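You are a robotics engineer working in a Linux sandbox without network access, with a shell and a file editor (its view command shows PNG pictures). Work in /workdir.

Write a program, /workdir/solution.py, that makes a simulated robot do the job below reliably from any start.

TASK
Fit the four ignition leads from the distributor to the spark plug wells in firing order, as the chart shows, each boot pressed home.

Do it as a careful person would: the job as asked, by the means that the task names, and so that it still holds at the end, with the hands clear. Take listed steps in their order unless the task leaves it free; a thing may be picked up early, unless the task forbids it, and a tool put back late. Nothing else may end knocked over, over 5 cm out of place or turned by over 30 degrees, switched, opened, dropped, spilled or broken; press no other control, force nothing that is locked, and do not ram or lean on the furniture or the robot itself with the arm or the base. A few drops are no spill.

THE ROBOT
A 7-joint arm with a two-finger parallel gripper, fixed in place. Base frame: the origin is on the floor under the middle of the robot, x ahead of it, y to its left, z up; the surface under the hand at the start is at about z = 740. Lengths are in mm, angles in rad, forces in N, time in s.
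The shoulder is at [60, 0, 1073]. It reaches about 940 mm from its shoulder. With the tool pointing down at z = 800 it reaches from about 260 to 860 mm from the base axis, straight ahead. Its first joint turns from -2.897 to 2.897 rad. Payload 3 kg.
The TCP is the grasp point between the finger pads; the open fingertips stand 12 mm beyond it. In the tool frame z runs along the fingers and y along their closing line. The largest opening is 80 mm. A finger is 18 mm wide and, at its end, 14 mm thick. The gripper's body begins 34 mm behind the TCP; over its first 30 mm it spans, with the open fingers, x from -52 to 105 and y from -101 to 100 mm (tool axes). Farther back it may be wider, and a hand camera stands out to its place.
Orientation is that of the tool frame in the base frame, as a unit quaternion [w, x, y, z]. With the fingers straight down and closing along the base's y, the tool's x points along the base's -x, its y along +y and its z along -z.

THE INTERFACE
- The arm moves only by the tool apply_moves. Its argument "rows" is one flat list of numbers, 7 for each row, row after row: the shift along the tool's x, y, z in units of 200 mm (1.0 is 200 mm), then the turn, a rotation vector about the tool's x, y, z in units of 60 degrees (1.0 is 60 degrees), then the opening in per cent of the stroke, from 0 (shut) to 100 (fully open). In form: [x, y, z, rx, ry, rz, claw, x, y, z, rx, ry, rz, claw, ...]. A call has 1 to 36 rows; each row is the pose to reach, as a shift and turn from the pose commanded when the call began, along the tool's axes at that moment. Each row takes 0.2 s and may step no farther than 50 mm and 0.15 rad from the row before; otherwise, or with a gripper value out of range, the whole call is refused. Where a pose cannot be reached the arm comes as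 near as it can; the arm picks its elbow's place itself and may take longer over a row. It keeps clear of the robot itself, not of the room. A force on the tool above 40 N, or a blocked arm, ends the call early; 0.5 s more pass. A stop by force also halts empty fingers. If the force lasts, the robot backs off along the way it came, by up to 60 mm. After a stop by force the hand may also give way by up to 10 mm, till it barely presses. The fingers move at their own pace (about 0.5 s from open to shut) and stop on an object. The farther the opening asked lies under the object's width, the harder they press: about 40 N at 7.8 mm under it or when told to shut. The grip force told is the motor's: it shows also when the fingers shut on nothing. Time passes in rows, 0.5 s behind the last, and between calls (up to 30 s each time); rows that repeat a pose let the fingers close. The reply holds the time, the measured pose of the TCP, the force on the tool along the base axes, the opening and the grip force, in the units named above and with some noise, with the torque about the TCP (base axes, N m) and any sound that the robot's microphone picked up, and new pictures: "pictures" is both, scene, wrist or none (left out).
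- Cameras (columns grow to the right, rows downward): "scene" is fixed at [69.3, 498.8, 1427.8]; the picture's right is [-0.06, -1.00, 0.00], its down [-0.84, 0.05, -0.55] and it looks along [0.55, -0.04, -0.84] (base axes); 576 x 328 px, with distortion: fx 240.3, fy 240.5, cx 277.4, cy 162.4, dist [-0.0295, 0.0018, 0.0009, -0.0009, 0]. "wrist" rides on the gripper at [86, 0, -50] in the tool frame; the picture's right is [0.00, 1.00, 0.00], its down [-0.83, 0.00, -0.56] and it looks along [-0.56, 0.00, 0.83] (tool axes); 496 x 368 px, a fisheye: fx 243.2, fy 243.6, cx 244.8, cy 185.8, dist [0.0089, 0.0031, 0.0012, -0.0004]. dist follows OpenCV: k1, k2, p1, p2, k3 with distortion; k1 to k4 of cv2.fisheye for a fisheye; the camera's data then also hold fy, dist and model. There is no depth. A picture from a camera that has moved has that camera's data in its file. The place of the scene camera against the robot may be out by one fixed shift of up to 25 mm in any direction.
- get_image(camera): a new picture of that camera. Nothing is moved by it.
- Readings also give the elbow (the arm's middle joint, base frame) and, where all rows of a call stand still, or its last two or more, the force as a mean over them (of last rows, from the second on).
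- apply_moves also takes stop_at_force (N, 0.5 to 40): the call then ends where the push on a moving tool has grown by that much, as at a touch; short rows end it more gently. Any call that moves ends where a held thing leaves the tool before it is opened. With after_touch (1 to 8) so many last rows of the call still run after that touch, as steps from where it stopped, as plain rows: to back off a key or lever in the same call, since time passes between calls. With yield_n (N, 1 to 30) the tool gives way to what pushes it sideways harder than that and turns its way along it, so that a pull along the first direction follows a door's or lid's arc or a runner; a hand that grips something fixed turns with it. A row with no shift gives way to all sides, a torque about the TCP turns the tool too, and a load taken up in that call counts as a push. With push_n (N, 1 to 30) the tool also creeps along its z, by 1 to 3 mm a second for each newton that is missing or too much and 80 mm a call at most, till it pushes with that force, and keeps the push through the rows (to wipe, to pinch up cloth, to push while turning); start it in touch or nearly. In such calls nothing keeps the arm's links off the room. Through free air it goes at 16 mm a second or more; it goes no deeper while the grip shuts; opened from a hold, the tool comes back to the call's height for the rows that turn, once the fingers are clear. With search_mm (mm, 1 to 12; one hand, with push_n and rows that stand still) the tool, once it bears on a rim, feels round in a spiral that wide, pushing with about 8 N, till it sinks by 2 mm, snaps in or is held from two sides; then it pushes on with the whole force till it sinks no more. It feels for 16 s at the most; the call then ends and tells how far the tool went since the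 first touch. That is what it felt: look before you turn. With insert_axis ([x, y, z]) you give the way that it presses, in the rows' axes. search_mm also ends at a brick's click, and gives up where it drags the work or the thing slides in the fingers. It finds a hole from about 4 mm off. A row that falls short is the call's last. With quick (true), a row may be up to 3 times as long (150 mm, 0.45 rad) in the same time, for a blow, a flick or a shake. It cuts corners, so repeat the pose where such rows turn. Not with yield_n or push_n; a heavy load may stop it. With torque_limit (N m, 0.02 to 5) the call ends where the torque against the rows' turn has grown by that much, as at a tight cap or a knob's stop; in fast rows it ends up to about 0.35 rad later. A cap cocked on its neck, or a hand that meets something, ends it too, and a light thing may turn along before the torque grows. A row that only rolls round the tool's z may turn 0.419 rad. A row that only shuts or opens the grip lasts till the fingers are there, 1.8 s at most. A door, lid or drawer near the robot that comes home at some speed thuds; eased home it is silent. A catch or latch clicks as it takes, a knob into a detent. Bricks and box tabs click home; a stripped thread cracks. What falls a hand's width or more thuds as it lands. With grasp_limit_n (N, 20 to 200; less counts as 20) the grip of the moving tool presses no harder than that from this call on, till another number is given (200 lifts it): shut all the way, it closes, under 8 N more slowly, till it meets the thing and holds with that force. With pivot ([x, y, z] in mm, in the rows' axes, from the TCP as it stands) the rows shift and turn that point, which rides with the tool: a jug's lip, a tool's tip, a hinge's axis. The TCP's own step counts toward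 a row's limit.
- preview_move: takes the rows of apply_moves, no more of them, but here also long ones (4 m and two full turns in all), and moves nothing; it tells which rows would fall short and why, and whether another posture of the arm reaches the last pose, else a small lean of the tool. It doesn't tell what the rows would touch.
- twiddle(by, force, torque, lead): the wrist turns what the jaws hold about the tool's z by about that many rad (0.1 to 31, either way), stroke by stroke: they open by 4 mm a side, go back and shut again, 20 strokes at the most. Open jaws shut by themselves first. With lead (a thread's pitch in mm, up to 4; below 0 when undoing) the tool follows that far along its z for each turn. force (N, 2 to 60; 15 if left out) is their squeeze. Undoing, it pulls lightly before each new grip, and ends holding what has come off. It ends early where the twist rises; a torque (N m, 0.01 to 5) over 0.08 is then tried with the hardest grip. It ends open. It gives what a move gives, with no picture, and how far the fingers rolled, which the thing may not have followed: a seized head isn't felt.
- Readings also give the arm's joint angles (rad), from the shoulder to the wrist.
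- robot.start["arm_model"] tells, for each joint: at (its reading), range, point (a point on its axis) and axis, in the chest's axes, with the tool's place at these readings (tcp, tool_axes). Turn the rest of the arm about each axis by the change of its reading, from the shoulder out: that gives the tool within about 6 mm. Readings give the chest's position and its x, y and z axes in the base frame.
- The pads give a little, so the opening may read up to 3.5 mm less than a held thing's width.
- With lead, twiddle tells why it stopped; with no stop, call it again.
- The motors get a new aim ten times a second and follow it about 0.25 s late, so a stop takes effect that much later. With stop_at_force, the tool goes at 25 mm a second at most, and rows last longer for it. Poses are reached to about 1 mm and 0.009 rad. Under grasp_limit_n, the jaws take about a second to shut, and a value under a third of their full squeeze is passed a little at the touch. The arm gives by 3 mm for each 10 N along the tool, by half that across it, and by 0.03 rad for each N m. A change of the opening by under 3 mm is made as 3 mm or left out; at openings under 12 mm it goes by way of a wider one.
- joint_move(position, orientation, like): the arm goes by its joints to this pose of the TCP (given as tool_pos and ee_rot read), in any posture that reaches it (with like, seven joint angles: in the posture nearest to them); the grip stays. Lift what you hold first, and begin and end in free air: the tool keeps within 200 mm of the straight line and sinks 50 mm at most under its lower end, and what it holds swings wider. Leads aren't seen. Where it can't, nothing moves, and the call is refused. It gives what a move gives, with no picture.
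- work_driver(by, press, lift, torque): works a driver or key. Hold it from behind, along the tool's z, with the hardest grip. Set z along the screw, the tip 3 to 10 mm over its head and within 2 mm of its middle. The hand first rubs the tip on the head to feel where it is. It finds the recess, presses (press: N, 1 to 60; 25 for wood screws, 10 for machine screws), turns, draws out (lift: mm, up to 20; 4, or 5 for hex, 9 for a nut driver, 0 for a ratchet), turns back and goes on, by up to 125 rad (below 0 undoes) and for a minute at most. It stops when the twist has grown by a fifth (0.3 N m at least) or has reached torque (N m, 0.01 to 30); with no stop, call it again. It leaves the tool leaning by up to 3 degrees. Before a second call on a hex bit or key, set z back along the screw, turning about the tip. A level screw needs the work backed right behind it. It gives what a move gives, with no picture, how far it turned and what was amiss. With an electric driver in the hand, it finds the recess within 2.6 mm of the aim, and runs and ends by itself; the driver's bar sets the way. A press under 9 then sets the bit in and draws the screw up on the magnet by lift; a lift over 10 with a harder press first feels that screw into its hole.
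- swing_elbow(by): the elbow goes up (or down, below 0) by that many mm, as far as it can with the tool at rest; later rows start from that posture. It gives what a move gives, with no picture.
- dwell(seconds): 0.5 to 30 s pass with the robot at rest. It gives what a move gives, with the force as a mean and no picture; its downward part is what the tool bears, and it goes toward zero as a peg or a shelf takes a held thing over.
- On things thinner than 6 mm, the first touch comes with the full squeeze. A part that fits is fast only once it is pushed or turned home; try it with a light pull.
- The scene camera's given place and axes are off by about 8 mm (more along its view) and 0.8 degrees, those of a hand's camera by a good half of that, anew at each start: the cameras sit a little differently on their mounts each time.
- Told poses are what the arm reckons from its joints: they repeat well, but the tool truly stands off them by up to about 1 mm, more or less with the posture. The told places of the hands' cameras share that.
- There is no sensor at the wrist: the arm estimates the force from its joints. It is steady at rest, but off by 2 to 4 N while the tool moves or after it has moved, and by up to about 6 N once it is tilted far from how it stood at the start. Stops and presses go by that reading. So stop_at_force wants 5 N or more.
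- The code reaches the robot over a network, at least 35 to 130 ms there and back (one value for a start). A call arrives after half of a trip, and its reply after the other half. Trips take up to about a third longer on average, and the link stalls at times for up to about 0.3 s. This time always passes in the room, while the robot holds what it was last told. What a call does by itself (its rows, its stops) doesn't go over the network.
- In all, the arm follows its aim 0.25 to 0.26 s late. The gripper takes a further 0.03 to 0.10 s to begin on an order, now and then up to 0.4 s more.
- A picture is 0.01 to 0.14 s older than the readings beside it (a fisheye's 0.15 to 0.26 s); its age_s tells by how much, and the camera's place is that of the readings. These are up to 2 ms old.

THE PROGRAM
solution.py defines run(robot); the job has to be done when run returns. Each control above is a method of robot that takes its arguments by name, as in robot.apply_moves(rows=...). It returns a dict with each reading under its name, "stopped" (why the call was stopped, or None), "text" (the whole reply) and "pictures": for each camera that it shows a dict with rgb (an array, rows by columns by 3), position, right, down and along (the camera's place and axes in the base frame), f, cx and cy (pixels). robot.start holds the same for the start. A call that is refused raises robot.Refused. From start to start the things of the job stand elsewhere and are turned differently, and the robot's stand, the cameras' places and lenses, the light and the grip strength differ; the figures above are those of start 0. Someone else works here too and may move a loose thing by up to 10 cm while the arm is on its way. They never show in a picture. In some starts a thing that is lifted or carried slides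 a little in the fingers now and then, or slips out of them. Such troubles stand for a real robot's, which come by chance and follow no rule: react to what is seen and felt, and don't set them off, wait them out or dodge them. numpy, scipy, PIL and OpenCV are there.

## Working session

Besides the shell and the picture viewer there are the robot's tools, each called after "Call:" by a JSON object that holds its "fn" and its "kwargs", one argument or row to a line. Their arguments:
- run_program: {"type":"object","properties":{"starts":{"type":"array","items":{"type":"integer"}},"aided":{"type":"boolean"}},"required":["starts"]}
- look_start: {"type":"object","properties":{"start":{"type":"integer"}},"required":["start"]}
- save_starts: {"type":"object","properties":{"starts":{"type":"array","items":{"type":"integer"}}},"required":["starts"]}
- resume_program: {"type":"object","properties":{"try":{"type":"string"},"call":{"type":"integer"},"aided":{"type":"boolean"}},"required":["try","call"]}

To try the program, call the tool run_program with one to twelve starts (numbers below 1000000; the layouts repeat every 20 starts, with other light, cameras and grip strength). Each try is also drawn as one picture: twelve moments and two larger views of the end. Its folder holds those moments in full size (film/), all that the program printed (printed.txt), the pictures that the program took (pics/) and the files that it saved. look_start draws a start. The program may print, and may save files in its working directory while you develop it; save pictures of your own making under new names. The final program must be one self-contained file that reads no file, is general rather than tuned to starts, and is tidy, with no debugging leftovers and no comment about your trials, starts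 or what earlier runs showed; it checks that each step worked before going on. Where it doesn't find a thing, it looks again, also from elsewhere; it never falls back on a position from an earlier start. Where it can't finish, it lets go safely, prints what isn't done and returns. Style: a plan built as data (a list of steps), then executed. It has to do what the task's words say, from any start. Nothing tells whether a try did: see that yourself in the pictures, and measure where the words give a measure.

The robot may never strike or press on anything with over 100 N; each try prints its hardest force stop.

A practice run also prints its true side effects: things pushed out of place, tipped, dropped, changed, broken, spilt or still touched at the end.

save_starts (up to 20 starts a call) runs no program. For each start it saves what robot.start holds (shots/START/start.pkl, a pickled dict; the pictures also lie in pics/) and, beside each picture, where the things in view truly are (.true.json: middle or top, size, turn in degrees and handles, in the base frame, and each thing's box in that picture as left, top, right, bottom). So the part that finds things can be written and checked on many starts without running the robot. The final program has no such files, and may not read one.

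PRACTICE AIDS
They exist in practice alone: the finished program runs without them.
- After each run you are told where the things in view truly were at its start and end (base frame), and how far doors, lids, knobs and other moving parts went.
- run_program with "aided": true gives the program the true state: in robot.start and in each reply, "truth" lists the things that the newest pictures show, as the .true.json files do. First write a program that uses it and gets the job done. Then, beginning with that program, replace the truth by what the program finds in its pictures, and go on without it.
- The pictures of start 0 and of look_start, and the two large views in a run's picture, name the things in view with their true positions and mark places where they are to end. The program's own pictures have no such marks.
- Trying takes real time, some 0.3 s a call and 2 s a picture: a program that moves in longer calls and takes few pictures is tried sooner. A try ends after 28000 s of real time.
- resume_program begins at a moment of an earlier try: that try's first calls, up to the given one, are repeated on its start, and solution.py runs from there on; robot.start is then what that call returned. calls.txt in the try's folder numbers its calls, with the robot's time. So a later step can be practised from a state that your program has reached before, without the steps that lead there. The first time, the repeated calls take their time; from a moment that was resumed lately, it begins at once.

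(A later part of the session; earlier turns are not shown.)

```bash
cd /workdir; cat dev/l5.py; python dev/l5.py 029 030 | cut -c1-200
```

```text
import sys,glob,re,numpy as np
R=[]
num=lambda s:np.array([float(x) for x in re.findall(r'-?\d+\.?\d*',s)])
for d in sorted(x for a in sys.argv[1:] for x in glob.glob(f'/workdir/runs/{a}_start*')):
    cur=None
    for l in open(d+'/notes.txt'):
        s=l.strip()
        if s.startswith('move'): m=re.match(r'move cost (\S+) alpha (\S+).*-> (\[.*?\]) h(\S+)',s)
        if s.startswith('landing'): cur=float(m[2]),num(m[3]),float(m[4]),num(s)
        if s.startswith('TROUBLE'): cur=None
        if cur and s.startswith('free') and ('True' in s or 'False' in s):
            F=num(re.findall(r'\[.*?\]',s)[1]); a,p,h,L=cur; w=np.array([min((-123,-41,41,123),key=lambda u:abs(u-p[0])),0]); hh=np.radians(h+180*(a<0))
            hs=np.array([np.sin(hh),-np.cos(hh)]); ls=np.array([np.cos(hh),np.sin(hh)]); ls*=np.sign((L[:2]-w)@ls)
            R.append((a,w[0],h,(L[:2]-w)@ls,(L[:2]-w)@hs,(F[:2]-w)@ls,(F[:2]-w)@hs,F[2],F[1])); cur=None
R=np.array(R); np.set_printoptions(precision=0,suppress=True,linewidth=200)
for sg in (1,-1):
  for w in (-123,-41,41,123):
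    r=R[(np.sign(R[:,0])==sg)&(R[:,1]==w)]
    if len(r): print(sg,w,len(r),'plan',r[:,3:5].mean(0),'\n  h',r[:,2],'\n  loop',r[:,5],'\n  hand',r[:,6],'\n  v',r[:,8],'\n  z',r[:,7])
1 -123 18 plan [53. -0.] 
  h [30. 15. 15. 22. 23.  8. 15. 15.  7. 15. 15. 15. 22. 15. 22. 15. 15. 30.] 
  loop [-32.  48.  51.  86.  69.  52.  45.  50.  55.  52.  47.  52.  46.  53.  36.  47.  52.  45.] 
  hand [ 80.  12. -25.  39.   0.   6.  13.  -3.   7.   5.  11.  -8.   7.   9.   1.  11.   9.   9.] 
  v [-85.   1.  37.  -4.  27.   1.  -1.  16.  -0.   9.   1.  21.  11.   5.  13.   1.   5.  15.] 
  z [-70.   2.   0.  -3.   2.   1.   1.   1.   1.   2.   0.   1.   1.   1.   1.   1.   1.   1.]
1 -41 15 plan [49. -1.] 
  h [15. 15. 15. 15. 14. 15. 15. 15.  7. 15.  0. -8.  0.  8. -8.] 
  loop [ 49.  62.  64.  53.  33.  49.  36.  47.  47.  45. -58.  37.  41.  36.  36.] 
  hand [ 10.  16.  18.   5. -13.  14.  14.  14.  13.  -1. 116.  13.   6.  11.   9.] 
  v [   3.    1.   -1.    9.   21.   -1.   -4.   -1.   -7.  -11. -116.  -18.   -6.   -6.  -14.] 
  z [  0.   2.   1.   1.   0.   2.   1.   1.   1.  -1. -69.   1.   1.   1.   1.]
1 41 13 plan [52. -0.] 
  h [-0. 15.  8.  8.  7. 15.  7. 15.  8. 22. 23. 38. 15.] 
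  loop [13. 49. 55. 54. 49. 46. 49. 44. 50. 44. 43. 34. 49.] 
  hand [-12.   1.   3.  11.   4.   6.   4.  14.   4.  14.  11.  38. -14.] 
  v [12. 12.  5. -3.  2.  6.  2. -2.  3.  4.  7. -9. 26.] 
  z [ 1.  0.  1.  2.  1.  1.  1.  1. -0.  1.  1.  2.  1.]
1 123 13 plan [49. -6.] 
  h [157. 150. 157. 158. 135. 150. 157. 158. 158. 158. 150. 135. 158.] 
  loop [44. 35. 89. 43. 39. 51. 38. 46. 49. 44. 45. 30. 59.] 
  hand [  7.   3.   1.  -4. -23.   5.  -2.  10.  41.  11.   3. -15.   5.] 
  v [24. 20. 36. 12. 11. 30. 13. 27. 56. 27. 25. 11. 27.] 
  z [  1.   0.   1.   1.   1.   0.   0.   1. -40.   1.   0.   1.   0.]
-1 -123 6 plan [ 43. -17.] 
  h [  97.  173. -173.   98.  173.  172.] 
  loop [14. 49. 17. 11. 45. 45.] 
  hand [-29.  -8. -10. -37.  12.  10.] 
  v [-10.   2.  12.  -6. -17. -16.] 
  z [ 1.  1. -0.  0.  1. -0.]
-1 -41 7 plan [50.  1.] 
  h [165. 165. 165. 165. 165. 165. 165.] 
  loop [46. 35. 37. 34. 47. 42. 38.] 
  hand [-1.  7. 18. 17. 13. 13. -9.] 
  v [-11. -16. -27. -25. -25. -23.  -1.] 
  z [0. 0. 1. 1. 0. 1. 4.]
-1 41 11 plan [53. -5.] 
  h [157. 165. 157. 149. 157. 158. 172. 165. 158. 157. 165.] 
  loop [51. 54. 46. 44. 45. 48. 50. 50. 44. 51. 45.] 
  hand [ 10. -12.   6.  12.   1.   7.  13.  13.  -5.  14.  12.] 
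  v [-29.  -2. -24. -33. -19. -25. -20. -25. -12. -33. -23.] 
  z [ 1.  1.  0. -0.  1.  1.  1.  0.  0.  2.  0.]
-1 123 11 plan [ 43. -25.] 
  h [-53. -68. -60. -60. -60. -45. -45. -67. -38. -30. -60.] 
  loop [40. 15. 31. 31. 32. 42. 40. 30. 42. 42. 33.] 
  hand [-10. -25. -20. -26. -20.   4.  -8. -26.   0.   6. -21.] 
  v [26.  4. 17. 14. 18. 33. 22. 17. 26. 26. 18.] 
  z [1. 1. 1. 1. 1. 1. 1. 1. 1. 1. 0.]
```

```bash
cd /workdir; cp tmp/src_030/g_plan.py src/g_plan.py; cat build.py; python build.py final; wc solution.py; grep -n -v "# DEV" src/*.py | awk -F: '{l=$0; sub(/^[^:]*:[^:]*:/,"",l); if (length(l)>120) print $1":"$2":"l}' | sed 's/^src\///'; python - <<'E'
import ast,re,collections
s=open('/workdir/solution.py').read(); t=ast.parse(s)
names=set()
for n in ast.walk(t):
    if isinstance(n,(ast.FunctionDef,ast.ClassDef)): names.add(n.name)
    if isinstance(n,ast.Name) and isinstance(n.ctx,ast.Store): names.add(n.id)
    if isinstance(n,ast.Attribute) and isinstance(n.ctx,ast.Store): names.add(n.attr)
    if isinstance(n,ast.alias): names.add(n.asname or n.name)
print([n for n in names if len(re.findall(r'\b'+n+r'\b',s))<2])
for f in ast.walk(t):
    if isinstance(f,ast.FunctionDef):
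        st={n.id for n in ast.walk(f) if isinstance(n,ast.Name) and isinstance(n.ctx,ast.Store)}|{a.arg for a in f.args.args}
        ld={n.id for n in ast.walk(f) if isinstance(n,ast.Name) and isinstance(n.ctx,ast.Load)}
        if st-ld-{'_'}: print(f.name,st-ld-{'_'})
E
```

```text
"""python build.py [dev|final] [extra files...]: joins src/ into solution.py (or lib.py for offline use)"""
import sys,glob,re
mode=sys.argv[1]; extra=sys.argv[2:]
text=''.join(open(f).read() for f in sorted(glob.glob('/workdir/src/*.py')))
if mode=='final':
    text=''.join(l for l in text.splitlines(True) if not l.rstrip().endswith('# DEV'))
else:
    text+='\n'+open('/workdir/dev/hooks.py').read()+''.join('\n'+open(f).read() for f in extra)
open('/workdir/lib.py' if mode=='lib' else '/workdir/solution.py','w').write(text.rstrip()+'\n')
  2243  13881 117291 solution.py
d_leads.py:101:        return gap @ outward > 20 and -33 < gap @ plug.axis < 18 and -15 * DEG < np.arctan2(pin.axis @ outward, pin.axis @ plug.axis) < 36 * DEG
d_leads.py:105:        """How surely (0 to 1) the boots will hang close together, as they do where the loop is bent toward the plug boot."""
d_leads.py:115:        """The pieces of cable that show clearly so many steps from the line's start (way 1) or end (-1); they point there."""
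d_leads.py:117:        return [Boot(CABLE, line[step], unit(line[step] - line[step + 4])) for step in steps if votes[step:step + 4].mean() > 0.55]
d_leads.py:121:        mine, others = (np.concatenate([lead.cable_balls()] + [boot.balls() for boot in lead.boots.values()]) for lead in (self, other))
d_leads.py:214:        return [share for _, _, share in terms] @ (totals / weights) + 0.05 * ramp(sunk, -4, -1.5) - 0.35 * ramp(sunk, 1, 9)
d_leads.py:244:            if score > 0.55 and all(norm(boot.balls()[:, None, :3] - other.balls()[:, :3]).min() > 7 for other in boots):
d_leads.py:255:        merits = {lead: lead.support + 0.12 * lead.is_relaxed for lead in pairs if any(map(self.is_clear, lead.boots.values()))}
d_leads.py:318:        best = max((Lead(lead.boots, line, self.vote("ridge", np.linspace(line[:-1], line[1:], 3, endpoint=False, axis=1)))
d_leads.py:327:        bends = np.concatenate([[[0, 0]]] + [size * level(span(0, 315, 45) * DEG + size)[:, :2] for size in (0.17, 0.4)])
d_leads.py:376:    contrast = norm(pick(view.opponent, line + 0.8 * normals[:, None]) - pick(view.opponent, line - 0.8 * normals[:, None]))
e_room.py:70:        return sum((norm(places - place) < 25) * (15 + 30 * (axes[..., 2] @ tried[:, 2] > 0.8)) for place, tried in self.missed)
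f_arm.py:84:        """Postures on the straight way between two, so close that the tool neither dips nor bulges much between them."""
f_arm.py:86:        dip, bulge = places[[0, -1], 2].min() - places[:, 2].min(), norm(places - np.linspace(places[0], places[-1], 13)).max()
f_arm.py:179:            self.reading = self.listen(self.robot.apply_moves(rows=self.rows(np.array(rows + rows[-1:] * rest)), **options))
f_arm.py:197:        self.reading = self.listen(self.robot.joint_move(position=pose[0].tolist(), orientation=[w, x, y, z], like=joints.tolist()))
g_plan.py:17:    return np.array([[pose[0] for pose in path] for path in paths]), np.array([[pose[1] for pose in path] for path in paths])
g_plan.py:27:    return [held_boot(kind, angle * DEG, offset) for angle in angles for offset in ((4, 10) if kind is CABLE else (2, 7.3))]
g_plan.py:102:        return self.held is other.held and np.sum(self.pose[1] * other.pose[1]) > 2.95 and norm(self.pose[0] - other.pose[0]) < 40
g_plan.py:135:        return [replace(option, cost=option.cost + 30 * shortfall(room, 0.2)) for option, room in zip(options, ease) if room > 0.08]
g_plan.py:149:            body_gap, finger_gap = (swept(room.solid_distance, places, axes, part, way).min(0) for part in (body, fingers))
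g_plan.py:153:            cost = (price + norm(held.at(-GRIP_BACK)) / 2 + shortfall(body_gap[free], 8) + 5 * shortfall(finger_gap[free], 2.5)
g_plan.py:157:                    + sum(6 * shortfall(clearance(distance, places, axes, shutting), 2) for distance in (boots, others, stray))
g_plan.py:176:                    + 0.25 * shortfall(swept(cables, places, axes, hand, 110 * UP), 8).sum(0) + room.misgivings(places, axes))
g_plan.py:211:        return at_height(shoulder + reach * level(azimuth_of(pose[0] - shoulder)), self.room.table + LANE), self.aloft(pose)[1]
g_plan.py:223:        return self.workable([Move(grasp.held, self.through(grasp.pose, grasp.hover, self.aloft(grasp.pose)), grasp.cost,
g_plan.py:238:        cost = (np.abs(norm((spots - shoulder)[:, :2]) - 500) / 8 + 8 * np.abs(cases[:, 2]) + norm((spots - start)[:, :2]) / 20
g_plan.py:273:        approaches = np.array([(azimuth_of(-way.pose[1][:, 2]), way.cost) for way in self.seatings(seat, holds_at(PLUG, [50]))] or [(0, 0)])
g_plan.py:276:            hang, toward_hand = np.array([hang_of(seating.held, lead.side), hand_side(seating.held.axis)]) @ seating.pose[1].T
g_plan.py:281:                    + lead.huddling * np.min(approaches[:, 1] + 60 * shortfall(0.2, np.abs(wrap(approaches[:, 0] - huddled)))))
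g_plan.py:303:                path = self.through((start, tilted if tilted_early else down), *((place, tilted) for place in descent), seating.hover)
g_plan.py:318:                moves += self.pickups(lead, boot, {held: price + 5 * abs(held.axis[2]) for held in holds_at(boot.kind, LIFT_ANGLES)})
g_plan.py:322:        """Ways of a boot to its seat, each with a price: round its anchor by this sweep, as high as its cable lets it."""
g_plan.py:324:        top = 55 + max([end[2]] + [lead.line[:, 2].max() for lead in self.room.leads if anchor not in lead.boots.values()])
g_plan.py:330:            track = np.array([first, *max(norm(first), 60) * level(angles), via, chord + beyond * end_axes @ hand_side(grasp.held.axis)])
g_plan.py:331:            progress = np.cumsum(np.append(0, norm(np.diff(track, axis=0)) / 100 + np.abs(wrap(np.diff(azimuth_of(track))))))
g_plan.py:332:            rises = np.minimum(0.855 * np.sqrt(np.maximum(tether ** 2 - norm(track) ** 2, 73 ** 2)), top - anchor.tail[2])
g_plan.py:335:            way = self.through(grasp.pose, (start + 40 * UP, start_axes), *zip(anchor.tail + track + rises[:, None] * UP, turns),
g_plan.py:358:        return [(cost[way, i, j], grasps[i], seatings[j], sweep[way, i, j]) for way, i, j in np.argwhere(cost < cost.min() + 40)]
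g_plan.py:370:            for pair in sorted(self.pairings(starts, ends, anchor), key=lambda pair: pair[0]) if starts and ends else ():
g_plan.py:371:                if len(chosen) < 10 and not any(pair[1].is_like(other[1]) and pair[2].is_like(other[2]) for other in chosen):
g_plan.py:384:            moves.append(Move(grasp.held, *min(ways, key=lambda way: way[1]), self.way_down(grasp, 40 if upright else 130), grasp.opening))
g_plan.py:407:        joints = np.concatenate([np.linspace(a, b, 4 + int(np.abs(b - a).max() / 0.04)) for a, b in zip(route, route[1:])])
g_plan.py:413:        return min(clearance(distance, places, axes, hand).min(), to_column.min(), to_load if self.arm.holding else np.inf,
g_plan.py:426:        plain = kinematics.postures(above[:, None] + 30 * UP, lean(bearing + np.clip(heading, -1.6, 3.1), 0)[:, None], STANCES[:1])[0]
g_touch.py:47:        tip = self.held.tip + np.array([self.ticks[0][row], self.ticks[1][column]]) @ self.directions + along * self.held.axis
h1_hand.py:5:PRESSES = ((28, 1.5 * DEG), (30, 3 * DEG), (32, 2 * DEG), (32, 4.5 * DEG), (34, 3 * DEG))  # force and rocking, try by try
h1_hand.py:50:        arm.follow(self.planner.through(arm.pose, (at_height(place, max(place[2], arm.pose[0][2])), axes), (near, axes)), step=25)
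h1_hand.py:108:        free = arm.follow([(above, arm.pose[1]), (at_height(rim, max(above[2], rim[2] + 3.5)), axes), (rim - DAB_DEPTH * UP, axes)],
h1_hand.py:153:        places += np.minimum(rises, 0) * UP - 2 * axes[2, 2] * axes[:, 2] * [1, 1, 0]  # the arm gives most along the tool
h1_hand.py:179:        return clearance(self.room.solid_distance, places, axes, hand_balls(0)[1]).min() > 2 and self.arm.can_follow(path)
h1_hand.py:217:            path = planner.through(arm.pose, (at_height(place, max(place[2], table + 200)), axes), planner.aloft(arm.pose))
h2_scout.py:10:MEASURING_SIGHTS = ((-70, -10, 220), (-90, 20, 230), (0, -40, 190), (60, 0, 210), (90, 20, 230), (130, -25, 200))  # heading, tilt, range
h2_scout.py:38:        return [view for side in (-spread, spread) for view in self.look(target, target + 130 * level(toward + side) + 150 * UP)]
h2_scout.py:43:        yield from sorted((spot_engine(arm.photo(camera)) for camera in ("wrist", "scene")), key=lambda found: -found[1])
h2_scout.py:100:            room.loose = self.sight_of_free_boots(views, fitted).leads_among(np.concatenate([places, self.places_on_engine()]))
h2_scout.py:125:        entered = {number: [boot for kind in (PLUG, PIN) for boot in self.in_seat(sight, number, kind)] for number in room.fitted}
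i_job.py:21:            holds = {lead: {} if choosy and not lead.is_relaxed else planner.well_holds(number, lead) for lead in room.loose}
i_job.py:26:            lead, move = min(choices, key=lambda choice: choice[1].cost + room.burial(choice[0]) - 45 * choice[0].huddling)
i_job.py:95:        place, axes = hand.take(self.planner.pickups(self.room.fitted[number], anchor, standing_holds(anchor.kind))).path[0]
i_job.py:102:        """Press those boots of a lead that stand in their seats but are not home. One that won't go is put in afresh."""
i_job.py:108:                    self.finish(number, kind, self.hand.take(self.planner.pressings(lead, boot, room.seats[number, kind])))
['run']
```

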